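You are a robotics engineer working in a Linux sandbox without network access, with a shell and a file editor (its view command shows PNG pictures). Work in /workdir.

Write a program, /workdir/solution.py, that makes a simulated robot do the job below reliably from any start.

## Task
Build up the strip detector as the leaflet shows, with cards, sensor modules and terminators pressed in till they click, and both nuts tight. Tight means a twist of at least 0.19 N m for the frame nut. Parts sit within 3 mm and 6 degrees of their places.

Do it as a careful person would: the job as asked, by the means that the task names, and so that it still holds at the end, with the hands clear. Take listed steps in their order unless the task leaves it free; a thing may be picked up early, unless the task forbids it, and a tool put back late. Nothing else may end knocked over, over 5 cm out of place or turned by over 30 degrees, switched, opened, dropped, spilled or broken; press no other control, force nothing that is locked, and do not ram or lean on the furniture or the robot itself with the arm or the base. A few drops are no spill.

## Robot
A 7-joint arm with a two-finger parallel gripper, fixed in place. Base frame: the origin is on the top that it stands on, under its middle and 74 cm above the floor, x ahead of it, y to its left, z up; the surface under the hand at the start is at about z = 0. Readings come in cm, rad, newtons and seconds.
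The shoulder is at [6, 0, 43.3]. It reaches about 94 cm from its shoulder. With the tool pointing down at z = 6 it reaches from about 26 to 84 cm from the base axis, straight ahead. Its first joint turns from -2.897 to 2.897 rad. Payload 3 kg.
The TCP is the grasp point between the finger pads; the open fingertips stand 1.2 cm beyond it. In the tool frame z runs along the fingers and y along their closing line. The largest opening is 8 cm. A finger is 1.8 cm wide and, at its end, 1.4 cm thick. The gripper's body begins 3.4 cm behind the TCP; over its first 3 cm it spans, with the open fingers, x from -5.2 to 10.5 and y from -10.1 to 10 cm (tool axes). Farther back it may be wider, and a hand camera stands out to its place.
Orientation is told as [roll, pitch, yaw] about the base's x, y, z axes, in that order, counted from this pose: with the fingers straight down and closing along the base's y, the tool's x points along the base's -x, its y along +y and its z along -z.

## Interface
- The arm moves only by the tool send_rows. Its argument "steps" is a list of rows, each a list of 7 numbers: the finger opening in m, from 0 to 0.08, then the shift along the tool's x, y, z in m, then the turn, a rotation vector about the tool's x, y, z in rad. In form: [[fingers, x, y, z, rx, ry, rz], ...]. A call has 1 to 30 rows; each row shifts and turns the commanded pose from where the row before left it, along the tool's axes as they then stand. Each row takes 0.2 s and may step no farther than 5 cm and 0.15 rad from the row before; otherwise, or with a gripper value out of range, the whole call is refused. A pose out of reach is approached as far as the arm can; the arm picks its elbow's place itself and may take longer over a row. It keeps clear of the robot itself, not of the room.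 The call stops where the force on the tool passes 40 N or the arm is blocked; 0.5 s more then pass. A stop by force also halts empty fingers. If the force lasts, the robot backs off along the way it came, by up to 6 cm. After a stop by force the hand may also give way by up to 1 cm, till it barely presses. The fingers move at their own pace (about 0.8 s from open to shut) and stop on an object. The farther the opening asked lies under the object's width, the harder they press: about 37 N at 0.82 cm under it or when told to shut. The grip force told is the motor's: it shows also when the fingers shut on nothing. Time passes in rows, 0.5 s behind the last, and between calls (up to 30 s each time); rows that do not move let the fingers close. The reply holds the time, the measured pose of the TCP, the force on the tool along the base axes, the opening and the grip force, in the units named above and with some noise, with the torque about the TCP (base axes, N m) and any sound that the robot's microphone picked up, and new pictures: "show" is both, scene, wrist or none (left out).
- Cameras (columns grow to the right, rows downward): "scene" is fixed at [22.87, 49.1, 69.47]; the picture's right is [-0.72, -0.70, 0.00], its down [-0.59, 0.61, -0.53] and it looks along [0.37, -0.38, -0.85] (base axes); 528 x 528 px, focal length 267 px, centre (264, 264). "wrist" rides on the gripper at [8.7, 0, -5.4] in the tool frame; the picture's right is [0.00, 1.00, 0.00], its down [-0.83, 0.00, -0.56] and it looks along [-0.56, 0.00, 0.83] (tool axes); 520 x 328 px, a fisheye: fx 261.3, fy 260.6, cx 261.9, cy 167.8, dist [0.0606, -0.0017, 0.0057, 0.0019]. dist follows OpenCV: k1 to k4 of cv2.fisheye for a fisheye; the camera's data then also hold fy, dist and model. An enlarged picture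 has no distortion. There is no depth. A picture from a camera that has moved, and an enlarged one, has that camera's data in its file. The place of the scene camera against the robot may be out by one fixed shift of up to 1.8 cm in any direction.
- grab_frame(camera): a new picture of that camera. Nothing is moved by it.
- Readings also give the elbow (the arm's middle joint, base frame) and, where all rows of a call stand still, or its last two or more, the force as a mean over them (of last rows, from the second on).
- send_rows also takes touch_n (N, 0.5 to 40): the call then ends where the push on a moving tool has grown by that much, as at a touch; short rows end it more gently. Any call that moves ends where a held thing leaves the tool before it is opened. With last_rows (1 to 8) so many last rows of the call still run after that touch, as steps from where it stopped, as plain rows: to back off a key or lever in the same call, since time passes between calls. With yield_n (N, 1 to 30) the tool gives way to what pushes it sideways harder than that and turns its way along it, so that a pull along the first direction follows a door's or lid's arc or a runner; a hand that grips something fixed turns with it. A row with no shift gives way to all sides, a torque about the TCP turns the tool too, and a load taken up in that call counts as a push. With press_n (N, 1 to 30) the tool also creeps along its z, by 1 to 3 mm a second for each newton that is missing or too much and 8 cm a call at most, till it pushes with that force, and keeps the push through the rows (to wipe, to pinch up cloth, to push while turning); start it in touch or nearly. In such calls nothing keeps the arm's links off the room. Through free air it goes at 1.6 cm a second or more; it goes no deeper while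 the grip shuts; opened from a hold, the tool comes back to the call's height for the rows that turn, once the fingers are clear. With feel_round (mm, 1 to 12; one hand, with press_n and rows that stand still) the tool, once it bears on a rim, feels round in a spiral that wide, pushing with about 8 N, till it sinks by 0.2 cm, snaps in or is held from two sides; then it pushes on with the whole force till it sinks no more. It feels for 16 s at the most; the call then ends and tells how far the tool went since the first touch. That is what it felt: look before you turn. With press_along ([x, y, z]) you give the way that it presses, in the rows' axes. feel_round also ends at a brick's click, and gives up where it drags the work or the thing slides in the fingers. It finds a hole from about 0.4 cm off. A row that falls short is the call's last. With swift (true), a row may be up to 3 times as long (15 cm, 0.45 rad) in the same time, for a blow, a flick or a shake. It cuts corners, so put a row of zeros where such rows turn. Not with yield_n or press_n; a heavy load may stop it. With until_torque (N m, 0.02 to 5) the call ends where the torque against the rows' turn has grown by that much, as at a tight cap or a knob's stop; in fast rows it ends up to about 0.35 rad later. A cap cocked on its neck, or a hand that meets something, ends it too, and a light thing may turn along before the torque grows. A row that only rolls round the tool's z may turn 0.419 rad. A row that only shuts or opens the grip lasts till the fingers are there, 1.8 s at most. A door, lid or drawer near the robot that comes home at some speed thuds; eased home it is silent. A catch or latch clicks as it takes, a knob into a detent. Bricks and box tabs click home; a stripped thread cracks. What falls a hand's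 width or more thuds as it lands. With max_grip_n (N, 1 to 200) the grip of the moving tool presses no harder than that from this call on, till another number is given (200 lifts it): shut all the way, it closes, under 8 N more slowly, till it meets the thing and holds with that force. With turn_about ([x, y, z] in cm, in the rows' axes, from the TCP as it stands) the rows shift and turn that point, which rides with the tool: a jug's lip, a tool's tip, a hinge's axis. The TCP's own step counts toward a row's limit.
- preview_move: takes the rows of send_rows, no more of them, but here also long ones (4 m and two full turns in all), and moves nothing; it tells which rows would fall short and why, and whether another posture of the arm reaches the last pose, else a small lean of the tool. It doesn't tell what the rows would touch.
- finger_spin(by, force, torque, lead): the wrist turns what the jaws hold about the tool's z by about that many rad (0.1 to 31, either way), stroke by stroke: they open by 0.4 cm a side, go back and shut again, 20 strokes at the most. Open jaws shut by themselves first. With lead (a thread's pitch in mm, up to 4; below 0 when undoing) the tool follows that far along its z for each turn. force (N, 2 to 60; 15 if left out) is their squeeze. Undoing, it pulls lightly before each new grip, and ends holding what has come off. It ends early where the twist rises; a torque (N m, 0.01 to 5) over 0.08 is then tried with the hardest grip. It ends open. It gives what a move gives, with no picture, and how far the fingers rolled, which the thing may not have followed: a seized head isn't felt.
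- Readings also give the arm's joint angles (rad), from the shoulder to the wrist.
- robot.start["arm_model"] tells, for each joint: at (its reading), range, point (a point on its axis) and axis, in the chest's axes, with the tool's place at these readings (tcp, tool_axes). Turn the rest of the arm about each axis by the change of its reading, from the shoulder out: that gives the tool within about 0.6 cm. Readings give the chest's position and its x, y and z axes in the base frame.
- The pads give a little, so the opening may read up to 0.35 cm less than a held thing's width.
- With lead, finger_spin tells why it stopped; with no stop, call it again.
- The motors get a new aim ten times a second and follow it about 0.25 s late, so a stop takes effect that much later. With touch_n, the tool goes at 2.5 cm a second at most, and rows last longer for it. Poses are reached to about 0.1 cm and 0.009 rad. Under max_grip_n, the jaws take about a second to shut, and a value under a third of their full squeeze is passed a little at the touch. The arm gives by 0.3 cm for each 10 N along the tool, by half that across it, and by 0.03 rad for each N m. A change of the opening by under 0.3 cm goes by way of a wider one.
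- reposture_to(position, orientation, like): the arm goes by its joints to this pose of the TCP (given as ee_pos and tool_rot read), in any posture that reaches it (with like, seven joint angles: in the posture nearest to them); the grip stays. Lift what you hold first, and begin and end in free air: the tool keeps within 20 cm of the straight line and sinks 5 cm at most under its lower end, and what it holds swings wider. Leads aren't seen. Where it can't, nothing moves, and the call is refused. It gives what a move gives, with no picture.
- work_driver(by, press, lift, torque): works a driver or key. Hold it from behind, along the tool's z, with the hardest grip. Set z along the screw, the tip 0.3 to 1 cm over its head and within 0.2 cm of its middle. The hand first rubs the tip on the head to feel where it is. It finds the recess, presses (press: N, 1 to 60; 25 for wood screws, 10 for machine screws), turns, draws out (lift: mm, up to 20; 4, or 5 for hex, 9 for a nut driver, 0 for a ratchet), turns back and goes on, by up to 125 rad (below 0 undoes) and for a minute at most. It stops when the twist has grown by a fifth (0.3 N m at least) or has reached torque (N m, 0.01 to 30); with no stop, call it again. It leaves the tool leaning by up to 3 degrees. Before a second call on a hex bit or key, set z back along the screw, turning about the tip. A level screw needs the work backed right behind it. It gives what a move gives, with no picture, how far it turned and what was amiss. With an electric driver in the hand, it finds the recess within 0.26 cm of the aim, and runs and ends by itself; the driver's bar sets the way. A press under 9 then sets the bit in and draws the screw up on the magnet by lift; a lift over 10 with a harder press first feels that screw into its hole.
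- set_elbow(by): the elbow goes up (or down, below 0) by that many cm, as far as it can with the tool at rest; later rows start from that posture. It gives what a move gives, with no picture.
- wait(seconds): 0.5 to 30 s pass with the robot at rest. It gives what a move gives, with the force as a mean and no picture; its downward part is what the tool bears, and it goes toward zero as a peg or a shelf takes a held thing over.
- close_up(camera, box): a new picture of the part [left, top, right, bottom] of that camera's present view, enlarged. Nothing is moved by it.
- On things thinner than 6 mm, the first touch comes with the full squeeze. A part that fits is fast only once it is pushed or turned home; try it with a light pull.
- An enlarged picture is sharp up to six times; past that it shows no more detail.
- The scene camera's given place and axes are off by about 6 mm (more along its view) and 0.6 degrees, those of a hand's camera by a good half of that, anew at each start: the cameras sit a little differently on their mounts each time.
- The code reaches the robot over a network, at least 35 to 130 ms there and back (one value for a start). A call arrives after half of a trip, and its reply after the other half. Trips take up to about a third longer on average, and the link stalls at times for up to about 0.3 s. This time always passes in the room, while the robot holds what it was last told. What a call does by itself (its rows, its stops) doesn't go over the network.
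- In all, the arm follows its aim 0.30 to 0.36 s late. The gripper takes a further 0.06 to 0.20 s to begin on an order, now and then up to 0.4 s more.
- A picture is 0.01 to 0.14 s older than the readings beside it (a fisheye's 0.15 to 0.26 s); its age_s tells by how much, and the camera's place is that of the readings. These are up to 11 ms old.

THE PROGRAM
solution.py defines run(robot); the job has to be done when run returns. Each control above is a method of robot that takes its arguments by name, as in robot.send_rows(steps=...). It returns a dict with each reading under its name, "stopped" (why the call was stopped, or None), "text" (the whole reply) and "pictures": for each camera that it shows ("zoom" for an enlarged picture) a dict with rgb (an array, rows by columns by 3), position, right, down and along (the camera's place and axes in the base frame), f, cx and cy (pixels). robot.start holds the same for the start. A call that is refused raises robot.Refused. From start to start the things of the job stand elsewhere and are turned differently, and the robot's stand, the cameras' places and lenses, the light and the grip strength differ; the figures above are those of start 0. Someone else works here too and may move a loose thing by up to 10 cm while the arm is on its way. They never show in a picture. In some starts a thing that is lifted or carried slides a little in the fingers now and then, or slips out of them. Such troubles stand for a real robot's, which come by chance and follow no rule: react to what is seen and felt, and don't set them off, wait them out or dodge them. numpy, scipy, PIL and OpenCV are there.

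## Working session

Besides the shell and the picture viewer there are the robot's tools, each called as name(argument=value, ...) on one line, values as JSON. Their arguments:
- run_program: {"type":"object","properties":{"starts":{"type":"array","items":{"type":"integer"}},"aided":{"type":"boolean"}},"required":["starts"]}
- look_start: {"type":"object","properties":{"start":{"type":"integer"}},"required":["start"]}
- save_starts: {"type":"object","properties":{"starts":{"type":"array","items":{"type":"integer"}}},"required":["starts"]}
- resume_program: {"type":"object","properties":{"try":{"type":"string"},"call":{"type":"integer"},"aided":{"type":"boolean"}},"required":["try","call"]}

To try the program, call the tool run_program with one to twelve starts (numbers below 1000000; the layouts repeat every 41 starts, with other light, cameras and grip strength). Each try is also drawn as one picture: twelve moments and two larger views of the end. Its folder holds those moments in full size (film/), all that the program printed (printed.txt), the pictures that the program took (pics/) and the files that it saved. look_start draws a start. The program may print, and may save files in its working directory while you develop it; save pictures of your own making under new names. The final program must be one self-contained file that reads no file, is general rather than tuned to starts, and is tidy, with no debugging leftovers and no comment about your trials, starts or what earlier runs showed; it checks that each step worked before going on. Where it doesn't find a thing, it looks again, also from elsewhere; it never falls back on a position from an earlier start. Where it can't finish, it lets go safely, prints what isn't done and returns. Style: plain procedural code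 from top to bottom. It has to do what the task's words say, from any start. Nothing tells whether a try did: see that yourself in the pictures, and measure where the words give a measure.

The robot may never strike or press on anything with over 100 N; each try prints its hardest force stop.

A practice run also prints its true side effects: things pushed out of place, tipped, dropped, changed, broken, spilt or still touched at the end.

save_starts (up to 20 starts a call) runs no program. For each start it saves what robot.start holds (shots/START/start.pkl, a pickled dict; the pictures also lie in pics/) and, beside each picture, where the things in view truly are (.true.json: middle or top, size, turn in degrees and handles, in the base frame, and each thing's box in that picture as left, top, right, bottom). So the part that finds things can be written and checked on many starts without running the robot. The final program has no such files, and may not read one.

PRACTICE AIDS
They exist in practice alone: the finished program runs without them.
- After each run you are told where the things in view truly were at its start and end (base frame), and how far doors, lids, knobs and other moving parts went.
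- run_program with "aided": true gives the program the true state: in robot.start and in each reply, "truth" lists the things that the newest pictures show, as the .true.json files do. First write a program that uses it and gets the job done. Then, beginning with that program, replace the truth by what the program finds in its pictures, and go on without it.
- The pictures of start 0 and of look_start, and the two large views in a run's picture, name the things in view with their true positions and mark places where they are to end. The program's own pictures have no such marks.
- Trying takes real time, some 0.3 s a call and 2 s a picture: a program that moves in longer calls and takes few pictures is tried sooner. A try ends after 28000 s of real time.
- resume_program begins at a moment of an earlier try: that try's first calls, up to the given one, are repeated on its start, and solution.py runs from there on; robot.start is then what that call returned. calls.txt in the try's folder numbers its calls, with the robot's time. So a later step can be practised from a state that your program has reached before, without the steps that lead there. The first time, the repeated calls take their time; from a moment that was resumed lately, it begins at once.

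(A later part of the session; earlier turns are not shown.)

```bash
cd /workdir && cat src/e_look.py
```

```text
# ---------------------------------------------------------------- looking

STATIONS = [frame((x, y, HIGH), (0, 15, yaw)) for x, y, yaw in [
    (55, 31, 120), (40, 9, 110), (62, 38, 135), (50, 0, 90), (45, 35, 45), (66, 14, 90)]]
GROUND = [(np.eye(4), block(50, 20, 300, 300, -1, BOARD))]


def picture(points=None, margin=1.0):
    """A picture from the wrist camera; with points, one enlarged to show them with a margin."""
    if points is None:
        pic = S['robot'].grab_frame(camera='wrist')['pictures']['wrist']
    else:
        camera = nudged(hand() @ S['eye'], S['mount'])
        pixels, size = project(S['lens'], points, camera), np.array(S['lens']['rgb'].shape[1::-1])
        low, high = np.clip([pixels.min(0), pixels.max(0)], 0, size)
        extra = margin * S['lens']['f'] / np.linalg.norm(points.mean(0) - camera[:3, 3])
        half = int(np.clip((high - low).max() / 2 + extra, 43, size[1] / 2))
        middle = np.clip((low + high) / 2, half, size - half).astype(int)
        pic = S['robot'].close_up(camera='wrist', box=np.r_[middle - half, middle + half].tolist())['pictures']['zoom']
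    return {**pic, 'hand': hand(), 'fingers': [(hand(), shape) for shape in finger_shapes(S['reply']['opening'])]}


def in_the_way(housing, but=None):
    """The held part and the parts built into the housing, as solids."""
    poses = [(name, housing @ pose) for name, pose in S['built'] if pose is not but]
    if S['held']:
        poses.append((S['held'], hand() @ S['grip']))
    return [solid for name, pose in poses for solid in bulk(name, pose)]


def housing_model():
    """The housing as it looks now. Under the cold plate only its ledge shows green, and the plate's outline counts too."""
    plate = dict(S['built']).get('cold plate')
    if plate is None:
        return HOUSING
    return {**COVERED_HOUSING, 'outlines': [*HOUSING['outlines'], (place(plate, PARTS['cold plate']['outlines'][0][0]), 'any')]}


def viewpoint(point, yaw, lean, distance, forward):
    """The hand's pose that has a point at a distance from the camera, some degrees toward the fingers."""
    ray = distance * np.array([np.sin(np.radians(forward)), 0, -np.cos(np.radians(forward))])
    return frame(point, (0, lean, yaw)) @ frame(-S['eye'][:3, 3] - ray)


def confirm_housing(spot):
    """The housing's pose, if a closer look shows it at a spot, either way round."""
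    model = housing_model()
    seeds = [frame((*spot[:2], 0), (0, 0, spot[2] + turn)) @ frame((0, -model['patch at'], 0)) for turn in (0, 180)]
    pic = picture(np.vstack([place(seed, corners_of(model)) for seed in seeds]), 3)
    fits = []
    for seed in seeds:
        rough, _ = fit(pic, model, seed, [2.5, 2.5, 0, 0, 0, 7], in_the_way(seed))
        fits.append(fit(pic, model, rough, [0.4, 0.4, 0, 0, 0, 1], in_the_way(rough), [1, 1, 1, 1, 1, 2]))
    pose, quality = max(fits, key=lambda found: found[1])
    return frame((*pose[:2, 3], 0), (0, 0, yaw_of(pose))) if quality > 0.6 else None


def confirm_part(name, spot):
    """A loose part's pose, if a closer look shows it at a spot."""
    part = PARTS[name]
    ray = spot[:2] - (hand() @ S['eye'])[:2, 3]
    yaw = np.degrees(np.arctan2(ray[1], ray[0])) if name in ROUND else spot[2] + 90 * (name == 'sensor module')
    seed = frame((*spot[:2], part['rest']), (0, 0, yaw))
    if any(built == name and np.hypot(*(S['housing'] @ pose - seed)[:2, 3]) < 4 for built, pose in S['built']):
        return None
    turn = 0 if name in ROUND else 6
    pic = picture(place(seed, corners_of(part)), 2)
    pose, quality = fit(pic, part, seed, [1, 1, 0, 0, 0, turn], GROUND, [1, 1, 0.05, 3 * ('card' in name), 0, turn])
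    return pose if quality > 0.6 else None


def survey(wanted):
    """Looks over the table from one place after another till the wanted things (name: number) are found.

    A thing counts when two places show its colour at the same spot, which the leaflet's pictures
    don't, and when its outlines fit there."""
    earlier = {name: [] for name in wanted}
    S['seen'].update({name: [] for name in wanted})
    for station in STATIONS:
        missing = [name for name in wanted if len(S['seen'][name]) < wanted[name]]
        if not missing:
            return
        travel(station)
        pic = picture()
        for name in missing:
            model, seen = PARTS.get(name, housing_model()), S['seen'][name]
            spots = patches(pic, model['patch'], model.get('rest', 0))
            near = 1.2 + 0.06 * model['patch'][2][0]
            support = [max([other[3] + spot[3] for other in earlier[name] if np.hypot(*(other - spot)[:2]) < near],
                           default=0) for spot in spots]
            for k in np.argsort(support)[::-1][:wanted[name] + 3]:
                new = all(np.hypot(*(pose[:2, 3] - spots[k][:2])) > 1.5 for pose in seen)
                if support[k] and new and len(seen) < wanted[name]:
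                    pose = confirm_part(name, spots[k]) if name in PARTS else confirm_housing(spots[k])
                    seen += [] if pose is None else [pose]
            earlier[name] += spots


def find_housing():
    survey({'housing': 1})
    if not S['seen']['housing']:
        raise Failed('the housing was not found')
    S['housing'] = S['seen']['housing'][0]


def view_of_fingers():
    """Finds roughly how the camera sits from a view of the fingertips, and gives that view."""
    set_fingers(4.0)
    for station in STATIONS:
        travel(station)
        model = finger_model(S['reply']['opening'])
        pic = {**picture(place(hand(), corners_of(model))), 'fingers': []}
        pose, quality = fit(pic, model, hand(), [1.2, 1.2, 1.2, 0, 0, 0], spread=[2, 2, 2, 0.5, 0.5, 0.5])
        if quality > 0.55:
            calibrate([(pic, model, pose)], np.eye(4))
            return pic, model, fit(pic, model, hand(), [0] * 6, spread=[2, 2, 2, 0.5, 0.5, 0.5])[0]
    raise Failed('the fingers could not be made out in the pictures')


def views_of_housing():
    """Views of the empty housing from four sides, all with the housing in one place."""
    for _ in range(3):
        views = []
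        for turn, lean, distance, forward in [(90, 20, 22, 20), (150, 0, 19, 22), (80, -10, 17, 34), (-10, 0, 17, 22)]:
            travel(viewpoint(place(S['housing'], (0, 0, 5.4)), yaw_of(S['housing']) + turn, lean, distance, forward))
            pic = picture(place(S['housing'], corners_of(HOUSING)))
            pose, quality = fit(pic, HOUSING, S['housing'], [0.7, 0.7, 0, 0, 0, 1.5], spread=[1, 1, 1, 1, 1, 2])
            if quality < 0.7:
                break
            views.append((pic, HOUSING, pose))
        else:
            return views
        find_housing()
    raise Failed('the housing could not be measured')


def slots_by_colour(views):
    """Which slot is marked with each card's colour."""
    slots = {}
    for colour in ('red', 'blue', 'green'):
        levels = [[tint(cv2.getRectSubPix(pic['rgb'], (5, 5), tuple(project(pic, place(pose, (u, v, 5.43))))), colour).mean()
                   for v in SLOTS] for pic, _, pose in views for u in (-6.7, 6.7)]
        slots[colour] = SLOTS[np.median(levels, axis=0).argmax()]
    if len(set(slots.values())) < 3:
        raise Failed('the colour marks of the slots could not be read')
    return slots


def measure_housing(needed):
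    """Measures anew where the housing stands, and the cold plate on it. Tells whether they were seen."""
    pic = picture(place(S['housing'], corners_of(HOUSING)))
    pose, quality = fit(pic, housing_model(), S['housing'], [0.7, 0.7, 0, 0, 0, 2.5], in_the_way(S['housing']), [1, 1, 0, 0, 0, 3])
    if quality < needed:
        return False
    S['housing'] = pose
    if S['held'] == 'sensor module':
        plate = dict(S['built'])['cold plate']
        pose, quality = fit(pic, PARTS['cold plate'], pose @ plate, [0.2, 0.2, 0, 0, 0, 1], in_the_way(pose, plate), [1, 1, 0, 0, 0, 2])
        plate[:] = np.linalg.inv(S['housing']) @ pose
    return quality >= needed - 0.08


def measure_loose(name, pose):
    """A loose part's pose from close by, whether it lies in its holder, on a board or on the table."""
    part, turn = PARTS[name], 0 if name in ROUND else 3
    pic = picture(place(pose, corners_of(part)))
    fits = []
    for foot in {part['rest'], BOARD, 0}:
        reach = 0.8 + 0.5 * abs(foot - part['rest'])
        found, quality = fit(pic, part, raised(pose, foot), [reach, reach, 0, 0, 0, turn], GROUND,
                             [1, 1, 0.015, 3 * ('card' in name), 0, turn])
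        fits.append((found, quality - 0.06 * (foot != part['rest'])))
    pose, quality = max(fits, key=lambda found: found[1])
    if quality < 0.6:
        raise Missed(f'the {name} was no longer in its place')
    return pose


def measure_held():
    """Measures how the part sits in the fingers; it may have slid or tipped since it was gripped."""
    name = S['held']
    small = name in ROUND or name == 'sensor module'
    spread = [0.04, 0.3, 0.5, 0.3, 0.7, 0 if name in ROUND else 1] if small else [0.5, 0.3, 0.5, 0.5, 5, 1]
    seed = hand() @ S['first grip']
    pic = picture(place(seed, corners_of(PARTS[name])))
    pose, quality = fit(pic, PARTS[name], seed, [0.2, 0.1, 0.7, 0, 0 if small else 5, 0], (), spread)
    if quality > 0.5:
        S['grip'] = np.linalg.inv(hand()) @ pose
```

```bash
cd /workdir && cat src/f_task.py; cat dev/debug.py; cat dev/lib.py; cat dev/mk.sh dev/sub.py dev/att.py dev/sum.sh
```

```text
# ---------------------------------------------------------------- taking a part

def grasp_of(name, pose):
    """A part's pose, turned the way that the hand will face, and the hand's pose on it.

    The fingers lean to reach very near and very far parts, and for the low places beside the housing's wall."""
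    outward, reach = np.degrees(np.arctan2(pose[1, 3], pose[0, 3])), np.hypot(*pose[:2, 3])
    if name in ROUND:
        yaw = outward + np.interp(reach, [35, 45, 60, 70], [45, 90, 90, 0])
        lean = 0 if name == 'nut' else -15
    else:
        yaw = facing(yaw_of(pose), outward)
        lean = 22 if reach < 30 else np.interp(reach, [80, 87], [0, -15])
    sine = np.sin(np.radians(lean))
    pose = frame(pose[:3, 3], (0, 0, yaw))
    return pose, pose @ frame((0.8 * sine, 0, PARTS[name]['grip'][0] + 0.75 * abs(sine)), (0, lean, 0))


def pick(name):
    """Takes the nearest loose part of a kind, after a close look at it."""
    part = PARTS[name]
    if not S['seen'][name]:
        survey({name: S['needed'][name]})
    if not S['seen'][name]:
        raise Failed(f'no {name} was found')
    S['seen'][name].sort(key=lambda pose: np.hypot(*pose[:2, 3]))
    pose, grasp = grasp_of(name, S['seen'][name].pop(0))
    S['fingers'] = part['grip'][1]
    swivel, _, twist, bend = S['reply']['joint angles'][2:6]
    if abs(swivel) > 0.5 or abs(twist) > 0.8 or bend < 0:
        straighten_arm()
    travel(frame((0, 0, 4)) @ grasp)
    pose, grasp = grasp_of(name, measure_loose(name, pose))
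    move(frame((0, 0, 2)) @ grasp, step=0.7)
    if not move(grasp, step=0.5, touch_n=8):
        move(grasp, step=0.2, touch_n=8)
    if hand()[2, 3] > grasp[2, 3] + 0.35:
        raise Missed(f'the fingers met something on the way to the {name}')
    set_fingers(0)
    if abs(S['reply']['opening'] - part['grip'][2]) > 0.35:
        set_fingers(part['grip'][1])
        raise Missed(f'the fingers did not get hold of the {name}')
    grip = np.linalg.inv(hand()) @ pose
    grip = frame(grip[:3, 3] * [1, 0, 1], angles_of(grip) * [0, 1, 0])
    S.update({'held': name, 'grip': grip, 'first grip': grip, 'taken from': pose})
    lift_to(S['aim'][2] + 2, step=0.5)


def let_go(opening):
    S['held'] = None
    set_fingers(opening)


def put_back():
    """Sets the held part, if there is one, down where it was taken from."""
    if S['held']:
        with suppress(Missed):
            grasp = S['taken from'] @ np.linalg.inv(S['grip'])
            travel(frame((0, 0, 3)) @ grasp)
            move(frame((0, 0, -0.3)) @ grasp, step=0.2, touch_n=8)
            let_go(PARTS[S['held']]['grip'][1])


# ---------------------------------------------------------------- putting it in

def target_of(name, at):
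    """The pose that the held part is to be let go in, for a place (u, v) on the housing."""
    base = S['housing'] @ dict(S['built'])['cold plate'] if name == 'sensor module' else S['housing']
    yaw = yaw_of(base) + 90 if name in ROUND else facing(yaw_of(base), S['aim'][5])
    return frame((*place(base, (*at, 0))[:2], PARTS[name]['way'][2]), (0, 0, yaw)) @ frame((-LONG_BIAS * (name in LONG), 0, 0))


def look_at_place(name, at):
    """Carries the part to where the camera sees the housing, and measures the housing."""
    for quality in (0.68, 0.55, 0.45):
        aside = S['housing'][:3, 1] * (-15 if name in LONG else 0)
        travel(frame(aside) @ raised(target_of(name, at) @ np.linalg.inv(S['grip']), 15))
        if measure_housing(quality):
            return
        if name in LONG:
            put_back()
        find_housing()
        if not S['held']:
            pick(name)
    raise Failed('the housing could not be measured')


def lower(target, foot, **options):
    """Brings the held part's foot over a target to a height, without turning it. Gives the height it got to."""
    goal = np.r_[target[:2, 3], foot] - hand()[:3, :3] @ S['grip'][:3, 3]
    drive(np.r_[goal, S['aim'][3:]], **options)
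    return (hand() @ S['grip'])[2, 3]


def push_in(name, target):
    """Pushes the held part down in its place. Tells whether it got home."""
    home, push = PARTS[name]['way'][2], PARTS[name]['forces'][1]
    if name in LATCHING:
        for force in (push, push + 10):
            if not S['clicked']:
                lower(target, home - 1.5, step=0.2, touch_n=force)
        return S['clicked']
    beyond = 0 if 'card' in name else 0.8
    return abs(lower(target, home - beyond, step=0.1 if name in LONG else 0.2, touch_n=push) - home) < 0.3


def insert(name, at):
    """Feels the held part into its place and pushes it down. Where it is blocked, tries a little aside."""
    entry, inside, _ = PARTS[name]['way']
    for attempt, aside in enumerate([(0, 0), (0, 0), (1, 0), (-1, 0), (0, 0), (0, 1), (0, -1), (0, 0), (2, 0), (-2, 0)]):
        if not any(aside) and attempt != 1:
            look_at_place(name, at)
        target = target_of(name, at) @ frame((0.07 * aside[0], 0.07 * aside[1], 0))
        hover = raised(target, entry + 1) @ np.linalg.inv(S['grip'])
        if S['aim'][2] > 14.5:
            travel(hover)
        else:
            move(hover, step=1.0, hold=2)
        measure_held()
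        move(raised(target, entry + 0.5) @ np.linalg.inv(S['grip']), step=0.3)
        lower(target, entry + 0.3, step=0.1)
        force = PARTS[name]['forces'][0] + attempt / 2
        if name in LONG:
            foot = lower(target, inside - 0.15, step=0.025, sway=0.13 + attempt / 100, touch_n=force)
        else:
            foot = lower(target, inside - 0.03 * force - 0.05, step=0.1, touch_n=force)
        if (foot < inside + 0.05 or S['clicked']) and push_in(name, target):
            return target
        lift_to(S['aim'][2] + entry + 0.8 - (hand() @ S['grip'])[2, 3], step=0.5)
    raise Missed(f'the {name} would not go into its place')


def press_home(name, pose, top):
    """Presses with the shut fingertips on a part's top till it clicks."""
    press = frame((*pose[:2, 3], top + 1.2), (0, 0, yaw_of(pose)))
    lift_to(top + 6.5)
    S['fingers'] = 0
    move(frame((0, 0, 5)) @ press)
    move(frame((0, 0, 1.8)) @ press, step=1.0)
    for force in (8, 16, 24):
        move(frame((0, 0, -1)) @ press, step=0.2, touch_n=force)
        if S['clicked']:
            break
    down = abs(hand()[2, 3] - press[2, 3]) < 0.25
    lift_to(top + 5)
    if not down:
        raise Failed(f'the {name} could not be pressed home')


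def tighten(target):
    """Spins the held nut down its stud till a slow turn with the hardest grip meets the twist."""
    S['held'] = None
    for _ in range(6):
        take_reply(S['robot'].finger_spin(by=31, lead=1, torque=TWIST))
        S['aim'], S['fingers'] = reading(), PARTS['nut']['grip'][1]
        grasp = np.r_[target[:2, 3], max(S['aim'][2], NUT_DOWN + PARTS['nut']['grip'][0]), 0, 0, yaw_of(S['housing']) + 90]
        drive(grasp, hold=2)
        set_fingers(0)
        if abs(S['reply']['opening'] - PARTS['nut']['grip'][2]) > 0.35:
            set_fingers(PARTS['nut']['grip'][1])
            raise Missed('the nut came off its stud')
        tight = not drive(grasp - [0, 0, 0, 0, 0, 40], turn=2, until_torque=TWIST)
        set_fingers(PARTS['nut']['grip'][1])
        drive(grasp)
        if tight:
            return
    raise Failed('a nut did not get tight')


def is_in_place(name, pose):
    """Looks from above whether a part sits in its place."""
    solids = in_the_way(S['housing']) + [(S['housing'], corners) for corners in HOUSING['solids']]
    for height in (4, 2):
        lift_to(S['aim'][2] + height, step=1.0, hold=2)
        seen, quality = fit(picture(place(pose, corners_of(PARTS[name]))), PARTS[name], pose, [0.3, 0.3, 0, 0, 0, 0], solids,
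                            [0.3, 0.3, 0.1, 0, 0, 0 if name in ROUND else 2])
        if quality > 0.45 and np.linalg.norm((seen - pose)[:3, 3]) < 0.4:
            return True
    return False


def build_in(name, at):
    """Takes a part and builds it in at a place (u, v) on the housing."""
    pick(name)
    S['clicked'] = False
    pose = insert(name, at)
    if 'card' in name:
        let_go(1.6)
        pose = raised(pose, 0.8)
        press_home(name, S['housing'] @ frame((0, 0.88 * at[1], 0), (0, 0, 90)), 5.3)
    else:
        if name == 'nut':
            tighten(pose)
            pose = raised(pose, NUT_DOWN)
        else:
            let_go(PARTS[name]['grip'][1])
            pose = raised(pose, 5.4) if name == 'cold plate' else pose
        if not is_in_place(name, pose):
            raise Missed(f'the {name} did not stay in its place')
    S['built'].append((name, np.linalg.inv(S['housing']) @ pose))
    S['needed'][name] -= 1


def build_with_retries(name, at):
    for attempts_left in (4, 3, 2, 1, 0):
        try:
            return build_in(name, at)
        except Missed as trouble:
            if not attempts_left:
                raise
            print(f'Trying again: {trouble}.')
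            put_back()
            S['seen'][name] = []


# ---------------------------------------------------------------- the job

def get_ready():
    """Finds the things, and how the camera sits. Gives the slot of each card's colour."""
    lift_to(HIGH)
    fingers = view_of_fingers()
    set_fingers(8.0)
    survey({'housing': 1, **S['needed']})
    if S['seen']['housing']:
        S['housing'] = S['seen']['housing'][0]
    else:
        find_housing()
    views = views_of_housing()
    S['housing'] = calibrate([fingers, *views], S['housing'])
    return slots_by_colour(views)


def places_in_order(slots):
    """The leaflet's steps: each part with its place (u, v) on the housing."""
    pockets = sorted(POCKETS, key=lambda at: -np.hypot(*place(S['housing'], (*at, 0))[:2]))
    return [*[(colour + ' card', (0, v)) for colour, v in slots.items()], ('cold plate', (0, 0)),
            *[('sensor module', at) for at in pockets], ('window frame', (0, 0)), *[('nut', at) for at in STUDS],
            ('drying capsule', WELL), *[('terminator', at) for at in PLUGS]]


def run(robot):
    S.update(robot=robot, reply=robot.start, lens=robot.start['pictures']['wrist'], mount=np.zeros(6), fingers=8.0,
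             held=None, clicked=False, seen={}, built=[],
             needed={**dict.fromkeys(PARTS, 1), 'sensor module': len(POCKETS), 'nut': len(STUDS), 'terminator': len(PLUGS)})
    S['eye'] = np.linalg.inv(hand()) @ camera_of(S['lens'])
    S['aim'] = reading()
    try:
        for name, at in places_in_order(get_ready()):
            build_with_retries(name, at)
        print('The strip detector is built up.')
    except (Failed, robot.Refused) as trouble:
        print(f'Stopped: {trouble}.')
        print('Not built in:', ', '.join(f'{number} {name}' for name, number in S['needed'].items() if number))
    with suppress(Failed, robot.Refused):
        put_back()
        rise()
        straighten_arm()


# ================================================================ development logging
import pickle, time, sys
np.set_printoptions(precision=2, suppress=True, linewidth=200)
D = {'n': 0, 'fits': [], 'log': open('log.txt', 'w'), 'truth': []}
def log(*a):
    print(*a, file=D['log'], flush=True)
def _six(p): return np.r_[p[:3, 3], angles_of(p)]
_STD = ('t','ee_pos','tool_rot','ft_force','moment','opening','grasp_force','joint angles','elbow','chest position','chest axes',"joints allow a turn about the tool's z of",'stops so far','mean force')
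class _Robot:
    def __init__(self, r): self.r = r; self.start = r.start; self.Refused = r.Refused
    def __getattr__(self, name):
        def call(**kw):
            rep = getattr(self.r, name)(**kw); D['n'] += 1
            for p in rep.get('pictures', {}).values(): p['n'] = D['n']
            if rep.get('truth'): D['truth'] = rep['truth']
            if name not in ('send_rows', 'close_up', 'grab_frame'):
                log(D['n'], name, kw, '|', ' | '.join(l for l in rep['text'].split('\n') if not l.startswith(('chest', 'elbow'))))
            return rep
        return call
_drive = drive
def drive(goal, step=4.0, turn=8.0, hold=0, sway=0.0, **o):
    who = sys._getframe(1)
    while who.f_code.co_name in ('move', 'lift_to', 'travel', 'lower', 'set_fingers', 'drive', 'rise'): last = who.f_code.co_name; who = who.f_back
    try:
        return _drive(goal, step, turn, hold, sway, **o)
    finally:
        r = S['reply']; e = reading() - goal
        extra = [l[:160] for l in r['text'].split('\n') if l.split(':')[0] not in _STD and not l.startswith('stopped')]
        st = (r['stopped'] or '')
        st = 'TOUCH' if 'force on the tool changed by as much' in st else st[:200]
        foot = ' foot=%.2f' % (hand() @ S['grip'])[2, 3] if S['held'] else ''
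        log(f"{D['n']} {who.f_code.co_name} t={r['t']} to={goal.round(1)} s={step} {o or ''} e={(e[:3]*10).round(1)} er={e[3:].round(1)} F={r['ft_force']} M={r['moment']} q={np.round(r['joint angles'],1)} op={r['opening']}{foot} {st} {extra or ''}")
_fit = fit
def fit(pic, model, pose, reach, solids=(), spread=None):
    out, q = _fit(pic, model, pose, reach, solids, spread)
    name = 'housing' if 'patch at' in model else next((k for k, m in PARTS.items() if m is model), 'fingers')
    who = sys._getframe(1).f_code.co_name
    log(f"   FIT#{len(D['fits'])} pic{pic['n']} {who} {name} q={q:.2f} at={_six(out)} d={_six(np.linalg.inv(pose) @ out)}")
    D['fits'].append(dict(pic={k: v for k, v in pic.items() if k != 'rgb'}, who=who, name=name, seed=pose, reach=reach, solids=list(solids), spread=spread, out=out, q=q, mount=S['mount'].copy(), opening=S['reply']['opening']))
    for t in D['truth']:
        if name.split()[-1] in t['name'] and who not in ('confirm_housing', 'confirm_part', 'views_of_housing') and np.hypot(*(np.array(t['centre'][:2]) - out[:2, 3])) < 3:
            log('      truth', t['name'], t['centre'], t['yaw'], t['tilt'], t['foot_top_z'])
    return out, q
_picture = picture
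def picture(points=None, margin=1.0):
    pic = _picture(points, margin)
    if points is None: D['fits'].append(dict(pic={k: v for k, v in pic.items() if k != 'rgb'}, who='overview', name='', mount=S['mount'].copy(), built=list(S['built'])))
    return pic
_calibrate = calibrate
def calibrate(views, housing):
    out = _calibrate(views, housing); log('MOUNT', S['mount'], _six(out)); return out
_build_in = build_in
def build_in(name, at):
    log('=====', name, at, 't', S['reply']['t']); _build_in(name, at); log('   built', name, 'clicked', S['clicked'])
_print = print
def print(*a, **k):
    _print(*a, **k)
    if 'file' not in k: log('PRINT', *a)
_run = run
def run(robot):
    try:
        _run(_Robot(robot))
    finally:
        pickle.dump(D['fits'], open('fits.pkl', 'wb')); print('end t', S['reply']['t'], 'calls', D['n'])
import pickle,sys
for _f in ['a_head','b_models','c_vision']: exec(open(f'/workdir/src/{_f}.py').read())
np.set_printoptions(precision=3,suppress=True,linewidth=170)
S['mount']=np.zeros(6)
def load(run,n,g=None):
    p=pickle.load(open(f'/workdir/runs/{run}/{n}.pkl','rb'))
    if 'fingers' not in p:
        p['fingers']=[]
        if 'tool' in p:
            T=np.eye(4); T[:3,3]=p['tool'][0]; T[:3,:3]=p['tool'][1]@np.diag([-1,1,-1]); p['hand']=T
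            p['fingers']=[(T,c) for c in finger_shapes(8 if g is None else g)]
    return p
def draw(pic,model,pose,solids=(),im=None,k=1.5):
    if im is None: im=cv2.resize(pic['rgb'],None,fx=k,fy=k,interpolation=cv2.INTER_CUBIC)
    pts,nr,off=match(pic,model,pose,solids,0.04)
    if len(pts):
        px=project(pic,place(pose,pts)); size=pixel_size(pic,place(pose,pts))
        for p,o,s in zip(px,off,size):
            c=(0,255,0) if abs(o*s)<2.5*max(0.02,0.4*s) else (255,255,0) if np.isfinite(o) else (255,0,255)
            cv2.circle(im,tuple(np.rint(((p+.5)*k-.5)*16).astype(int)),20,c,-1,cv2.LINE_AA,4)
    return im
def show(ims,cols=3,name='m',rot=True):
    h=max(i.shape[0] for i in ims); w=max(i.shape[1] for i in ims); M=np.zeros((h*((len(ims)+cols-1)//cols),w*min(cols,len(ims)),3),np.uint8)
    for k,i in enumerate(ims):
        if rot: i=i[::-1,::-1]
        M[h*(k//cols):h*(k//cols)+i.shape[0],w*(k%cols):w*(k%cols)+i.shape[1]]=i
    cv2.imwrite(f'/workdir/pics/{name}.png',M[:,:,::-1])
def six(F): return np.r_[F[:3,3],angles_of(F)]
def rectify(pic,pose,z,ur,vr,k=50,grid=True):
    u=np.arange(ur[0],ur[1],1/k);v=np.arange(vr[1],vr[0],-1/k)
    U,V=np.meshgrid(u,v); m=project(pic,place(pose,np.stack([U,V,U*0+z],-1))).astype(np.float32)
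    im=cv2.remap(pic['rgb'],m,None,cv2.INTER_CUBIC)
    if grid:
        for x in range(int(np.ceil(ur[0])),int(ur[1])+1):
            for y in range(int(np.ceil(vr[0])),int(vr[1])+1):
                cv2.drawMarker(im,(int(round((x-ur[0])*k)),int(round((vr[1]-y)*k))),(0,255,255),cv2.MARKER_CROSS,5)
            cv2.putText(im,str(x),(int((x-ur[0])*k)+2,12),0,0.4,(255,255,0))
        for y in range(int(np.ceil(vr[0])),int(vr[1])+1): cv2.putText(im,str(y),(2,int((vr[1]-y)*k)-2),0,0.4,(255,255,0))
    return im
def truth(s):
    import json,glob
    T={}
    for f in glob.glob(f'/workdir/shots/{s}/pics/*.true.json'):
        for t in json.load(open(f))['things']:
            L=T.setdefault(t['name'],[])
            if all(np.hypot(*(np.array(t['centre'])-o['centre'])[:2])>1 for o in L): L.append(t)
    return T
def housing_truth(s):
    h=truth(s)['detector housing'][0]; return frame([*h['centre'][:2],0],[0,0,h['yaw']])@frame([0,1.75,0])
def residuals(items,model,label=''):
    """items: (pic,pose,solids,mount)"""
    for i,o in enumerate(model['outlines']):
        m={'outlines':[o],'solids':model['solids']}; G={}
        c=o[0].mean(0); ext=np.ptp(o[0],axis=0)
        for pic,pose,solids,mount in items:
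            S['mount']=mount
            pts,nr,off=match(pic,m,pose,solids,0.06)
            if not len(pts): continue
            lev=leverage(pic,pts,nr,pose)[:,:3]; size=pixel_size(pic,place(pose,pts))
            for p,l,f,s in zip(pts,lev,off,size):
                d=np.abs(p-c)/np.maximum(ext/2,1e-6)*(ext>0)
                ax=np.argmax(np.abs(l)*(d>0.7)*[1,1,1 if ext[0]==0 else 0]); key='uvz'[ax]+('+' if p[ax]>c[ax] else '-')+('' if ext[2]==0 or ext[0]==0 else 't' if p[2]>c[2]+ext[2]*.49 else 'b' if p[2]<c[2]-ext[2]*.49 else 's')
                G.setdefault(key,[]).append(f*s)
        print(label,i,c.round(2),ext.round(2),' '.join(f"{k}:{np.nanmedian(v)*10:+.2f}({np.isfinite(v).sum()}/{len(v)})" for k,v in sorted(G.items()) if np.isfinite(v).sum()>2))
import glob as _glob
def fits(run):
    F=pickle.load(open(f'/workdir/runs/{run}/fits.pkl','rb'))
    files=sorted([x for x in _glob.glob(f'/workdir/runs/{run}/pics/*.png') if '/000_' not in x],key=lambda x:int(x.split('/')[-1].split('_')[0]))
    ns=sorted({f['pic']['n'] for f in F})
    if len(ns)!=len(files): print('picture count',len(ns),len(files))
    for i,f in enumerate(F): f['run']=run; f['i']=i; f['file']=files[ns.index(f['pic']['n'])]
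    return F
def getpic(f):
    p=dict(f['pic']); fn=f['file']
    p['rgb']=np.ascontiguousarray(cv2.imread(fn)[:,:,::-1]); S['mount']=f['mount']; return p
def model_of(f): return HOUSING if f['name']=='housing' else finger_model(f['opening']) if f['name']=='fingers' else PARTS[f['name']]
def overlay(f,k=0.9,pose=None):
    p=getpic(f); return draw(p,model_of(f),f['out'] if pose is None else pose,f['solids'],k=k)
cd /workdir; cat src/[a-f]_*.py > final.py; cat final.py dev/debug.py $@ > solution.py; python3 -c "import ast;ast.parse(open('solution.py').read())"; python3 -m pyflakes final.py 2>/dev/null; wc -l final.py
def sub(f,a,b,n=1):
    s=open(f).read(); assert s.count(a)>=1,(f,a)
    if n==1: assert s.count(a)==1,(f,a,s.count(a))
    open(f,'w').write(s.replace(a,b))
A,B,C,D,E,F=[f'/workdir/src/{x}.py' for x in ('a_head','b_models','c_vision','d_motion','e_look','f_task')]
import re,glob,sys
for f in sorted(glob.glob(f'/workdir/runs/{sys.argv[1]}*/log.txt')):
    out=[]
    for l in open(f):
        if l.startswith('====='): out.append(l[6:].split(' (')[0].split()[-1][:3]+':')
        if re.match(r'\d+ (push_in|insert) ',l) and 'touch_n' in l:
            m=re.search(r'foot=([\d.]+)',l); out[-1]+=('i' if ' insert ' in l else 'p')+(m[1][:-1] if m else '?')+('!' if 'heard' in l else '')+('#' if 'limit' in l else '')
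        if l.startswith('PRINT'): out.append('<'+l[6:].strip()[:70]+'>')
    print(f.split('/')[-2],' '.join(out))
# usage: sum.sh log from to
sed -n "${2:-1},${3:-\$}p" $1 | grep -E "=====|FIT|touch_n|PRINT|spin|out of reach|heard|stopped|wait|press_n|until_torque" | grep -v "confirm_\|PRINT check" | grep -vE "pick .*touch_n.*op=[0-9.]+ +$" | sed -E 's/ q=\[[^]]*\]//; s/ M=\[[^]]*\]//; s/ s=[0-9.]+//; s/ to=\[[^]]*\]//; s/ er=\[[^]]*\]//; s/  +/ /g; s/ at=\[[^]]*\]//' | cut -c1-${W:-210}
```

```bash
cd /workdir && cp -r src src_v3 && python3 dev/att.py 017 | cut -c1-900; grep -n "finger_spin" runs/017_start42/log.txt | cut -c1-900
```

```text
017_start41 car:i4.0p2.2 car:i4.0p2.3 car:i4.0p2.2 pla:i5.8p5.6 mod:i5.7! mod:i5.7! mod:i5.8p5.7! mod:i5.7! mod:i5.7! mod:i5.8p5.7! fra:i6.3p6.0 nut:i8.9i8.8i8.9i8.4p8.4 nut:i8.4p8.4 cap:i1.7p0.6 ter:i2.8p2.5! ter:i2.8p2.6! ter:i2.8p2.5! <The strip detector is built up.> <end t 1001.8 calls 459>
017_start42 car:i4.0p2.3 car:i4.0p2.2 car:i4.5i4.1p2.2 pla:i5.7p5.6 mod:i5.7! mod:i5.7! mod:i5.7! mod: <Trying again: the sensor module slipped out of the fingers.> mod:i6.0!p5.8!p5.7i5.8p5.7p5.5! mod:i5.7! mod:i5.7! fra:i6.3p6.2 nut:i8.4p8.4 <Stopped: a nut did not get tight.> <Not built in: 2 nut, 1 drying capsule, 3 terminator> <end t 936.1 calls 376>
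017_start43 car:i4.0p2.3 car:i4.0p2.2 car:i4.0p2.2 pla:i5.8p5.7 mod:i5.7! mod:i5.7! mod:i6.8i5.7! mod:i6.1i5.7! mod:i5.7! mod:i5.7! fra:i6.4p6.1 nut:i8.4p8.4 nut:i8.4p8.4 cap:i1.6p0.6 ter:i2.9p2.5! ter:i2.9p2.5! ter: <Trying again: the terminator slipped out of the fingers.> ter:i2.8p2.5! <The strip detector is built up.> <end t 985.7 calls 466>
017_start44 car:i4.0p2.2 car:i4.0p2.3 car:i4.1p2.3 pla:i6.0i6.0i5.7p5.4 mod:i5.7! mod:i5.7! mod:i6.1i5.7! mod:i5.7! mod:i6.8i5.7! mod:i5.7! fra:i6.4p6.1 nut:i8.3p8.3 nut:i8.3p8.3 cap:i1.5p0.6 ter:i3.0p2.5! ter: <Trying again: the terminator slipped out of the fingers.> ter:i2.8p2.5! ter:i2.9p2.5! <The strip detector is built up.> <end t 1133.5 calls 489>
017_start45 car:i4.1p2.3 car:i3.9p2.4 car:i4.5i4.1p2.3 pla:i6.2i5.8p5.4 mod:i6.0i5.7! mod:i6.8i5.7! mod:i6.1i6.0i6.8i5.7! mod:i5.7! mod:i5.7! mod:i5.7! fra:i6.4p6.2 nut:i8.3p8.3 nut:i8.3p8.3 cap:i1.5p0.6 ter:i2.7p2.5! ter:i2.9p2.4! ter:i2.9p2.4! <The strip detector is built up.> <end t 1281.0 calls 505>
017_start47 car:i4.1p2.3 car:i4.1p2.3 car:i4.6i4.0p2.3 pla:i5.9p5.5 mod:i5.7! mod:i5.7! mod:i5.8! mod:i5.7! mod:i6.0i5.7! mod:i6.1i5.7! fra: <Trying again: the window frame was no longer in its place.> fra:i6.5p6.1 nut: <Trying again: the nut slipped out of the fingers.> nut:i8.4p8.4 nut:i8.3p8.3 cap:i1.5p0.6 ter:i3.0p2.5! ter: <Trying again: the terminator was no longer in its place.> ter:i2.8p2.5! ter:i2.7p2.5! <The strip detector is built up.> <end t 1047.0 calls 504>
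017_start48 car:i4.1p2.1 car:i4.1p2.4 car:i4.6i4.1p2.3 pla:i5.8p5.5 mod:i5.7! mod:i5.7! mod:i5.7p5.7! mod:i6.8i5.7! mod:i5.7! mod:i5.8p5.7! fra:i6.3p6.2 nut:i8.7i8.4p8.4 nut:i8.4p8.4 cap:i1.5p0.6 ter:i2.8p2.5! ter:i3.0p2.5! ter:i2.8p2.5! <The strip detector is built up.> <end t 1101.0 calls 469>
017_start50 car:i4.1p2.3 car:i4.0p2.2 car: <Trying again: the green card slipped out of the fingers.> car: <Stopped: no green card was found.> <Not built in: 1 green card, 1 cold plate, 6 sensor module, 1 window fr> <end t 145.4 calls 117>
017_start51 car:i4.1p2.4 car:i4.1p2.2 car:i4.1p2.3 pla:i5.8p5.7 mod:i5.7! mod:i5.7! mod:i6.1i5.7! mod:i5.9! mod:i6.7i5.7! mod:i5.7! fra:i6.2p6.0 nut:i8.7i8.4p8.4 nut:i8.4p8.4 cap:i1.6p0.6 ter:i2.8p2.5! ter:i2.9p2.5! ter:i2.8p2.5! <The strip detector is built up.> <end t 1028.3 calls 462>
017_start52 car:i4.0p2.2 car:i4.0p2.2 car:i4.1p2.3 pla:i5.8p5.6 mod:i5.7! mod:i5.7! mod:i5.7! mod:i6.0i5.7! mod:i5.7! mod:i5.9! fra:i6.5p6.0 nut:i8.4p8.4 nut:i8.4p8.4 cap:i1.5p0.5 ter:i2.8p2.5! ter:i2.9p2.5! ter:i2.8p2.5! <The strip detector is built up.> <end t 989.5 calls 446>
017_start56 car:i4.0p2.3 car:i4.1p2.3 car:i4.0p2.2 pla:i6.3i6.0i5.8p5.5 mod:i5.7! mod:i5.7! mod: <Trying again: the sensor module slipped out of the fingers.> mod:i5.7! mod:i6.0i5.7! mod:i5.8p5.7p5.7i5.7p5.7p5.7i5.7p5.7p5.7i5.7p5.7p5.7 <Stopped: the housing was not found.> <Not built in: 2 sensor module, 1 window frame, 2 nut, 1 drying capsule> <end t 522.8 calls 331>
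017_start58 car:i4.0p2.2 car:i4.0p2.1 car:i4.0p2.2 pla:i5.9i6.0i5.9i6.0i5.8p5.6 mod:i5.7! mod:i5.7! mod:i5.7! mod:i5.7! mod:i5.7! mod:i6.0i5.7! fra:i6.3p6.2 nut:i8.3p8.3 nut:i8.7i8.3p8.3 cap:i1.5p0.6 ter:i3.6i2.8p2.4! ter:i2.9p2.4! ter:i2.9p2.5! <The strip detector is built up.> <end t 1173.1 calls 506>
477:334 finger_spin {'by': 31, 'lead': 1, 'torque': 0.3} | t: 558.1 | ee_pos: [37.7, 17.48, 9.71] | tool_rot: [-0.005, 0.009, -2.1] | ft_force: [0.0, 0.5, 0.1] | mean force: [-0.12, -0.08, 0.14] | moment: [-0.04, -0.01, 0.02] | opening: 3.83 | grasp_force: 0.0 | joint angles: [0.826, 0.438, -0.112, 2.665, 1.026, 0.065, 1.801] | fingers rolled: 20.071 | strokes: 7
483:341 finger_spin {'by': 31, 'lead': 1, 'torque': 0.3} | t: 642.4 | ee_pos: [37.65, 17.41, 9.56] | tool_rot: [-0.003, 0.005, -2.093] | ft_force: [-0.4, -0.5, -0.3] | mean force: [-0.01, 0.0, -0.04] | moment: [0.03, -0.01, -0.01] | opening: 3.84 | grasp_force: 0.1 | joint angles: [0.862, 0.447, -0.138, 2.658, 1.065, 0.073, 1.766] | fingers rolled: 20.071 | strokes: 7
489:348 finger_spin {'by': 31, 'lead': 1, 'torque': 0.3} | t: 722.1 | ee_pos: [37.54, 17.37, 9.58] | tool_rot: [-0.004, 0.007, -2.087] | ft_force: [0.3, 0.2, -0.7] | mean force: [-0.4, 0.09, 0.22] | moment: [-0.03, 0.02, -0.03] | opening: 3.84 | grasp_force: 0.0 | joint angles: [0.853, 0.445, -0.127, 2.662, 1.075, 0.068, 1.752] | fingers rolled: 16.93 | strokes: 6
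495:355 finger_spin {'by': 31, 'lead': 1, 'torque': 0.3} | t: 813.5 | ee_pos: [37.43, 17.46, 9.57] | tool_rot: [-0.003, -0.002, -2.099] | ft_force: [0.4, -0.5, -0.6] | mean force: [-0.61, 0.07, 0.14] | moment: [-0.01, -0.01, 0.01] | opening: 3.83 | grasp_force: 0.0 | joint angles: [0.906, 0.449, -0.173, 2.66, 1.07, 0.087, 1.778] | fingers rolled: 16.93 | strokes: 8
501:362 finger_spin {'by': 31, 'lead': 1, 'torque': 0.3} | t: 866.3 | ee_pos: [37.37, 17.48, 9.58] | tool_rot: [0.0, -0.002, -0.349] | ft_force: [0.9, -0.3, -0.1] | mean force: [-0.06, -0.14, -0.06] | moment: [0.04, 0.0, 0.02] | opening: 3.81 | grasp_force: 0.1 | joint angles: [0.578, 0.417, 0.023, 2.751, 0.391, -0.028, 0.557] | fingers rolled: 5.061 | strokes: 4 | stopped: it turns too hard, or the strokes slip, at about 0.26 N m
507:368 finger_spin {'by': 31, 'lead': 1, 'torque': 0.3} | t: 914.1 | ee_pos: [37.4, 17.43, 9.67] | tool_rot: [0.0, 0.004, -0.309] | ft_force: [-0.5, -0.8, 0.0] | mean force: [-0.12, 0.02, 0.3] | moment: [-0.04, -0.03, -0.02] | opening: 3.81 | grasp_force: 0.1 | joint angles: [0.564, 0.412, 0.024, 2.752, 0.353, -0.021, 0.543] | fingers rolled: 5.411 | strokes: 4 | stopped: it turns too hard, or the strokes slip, at about 0.26 N m
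```

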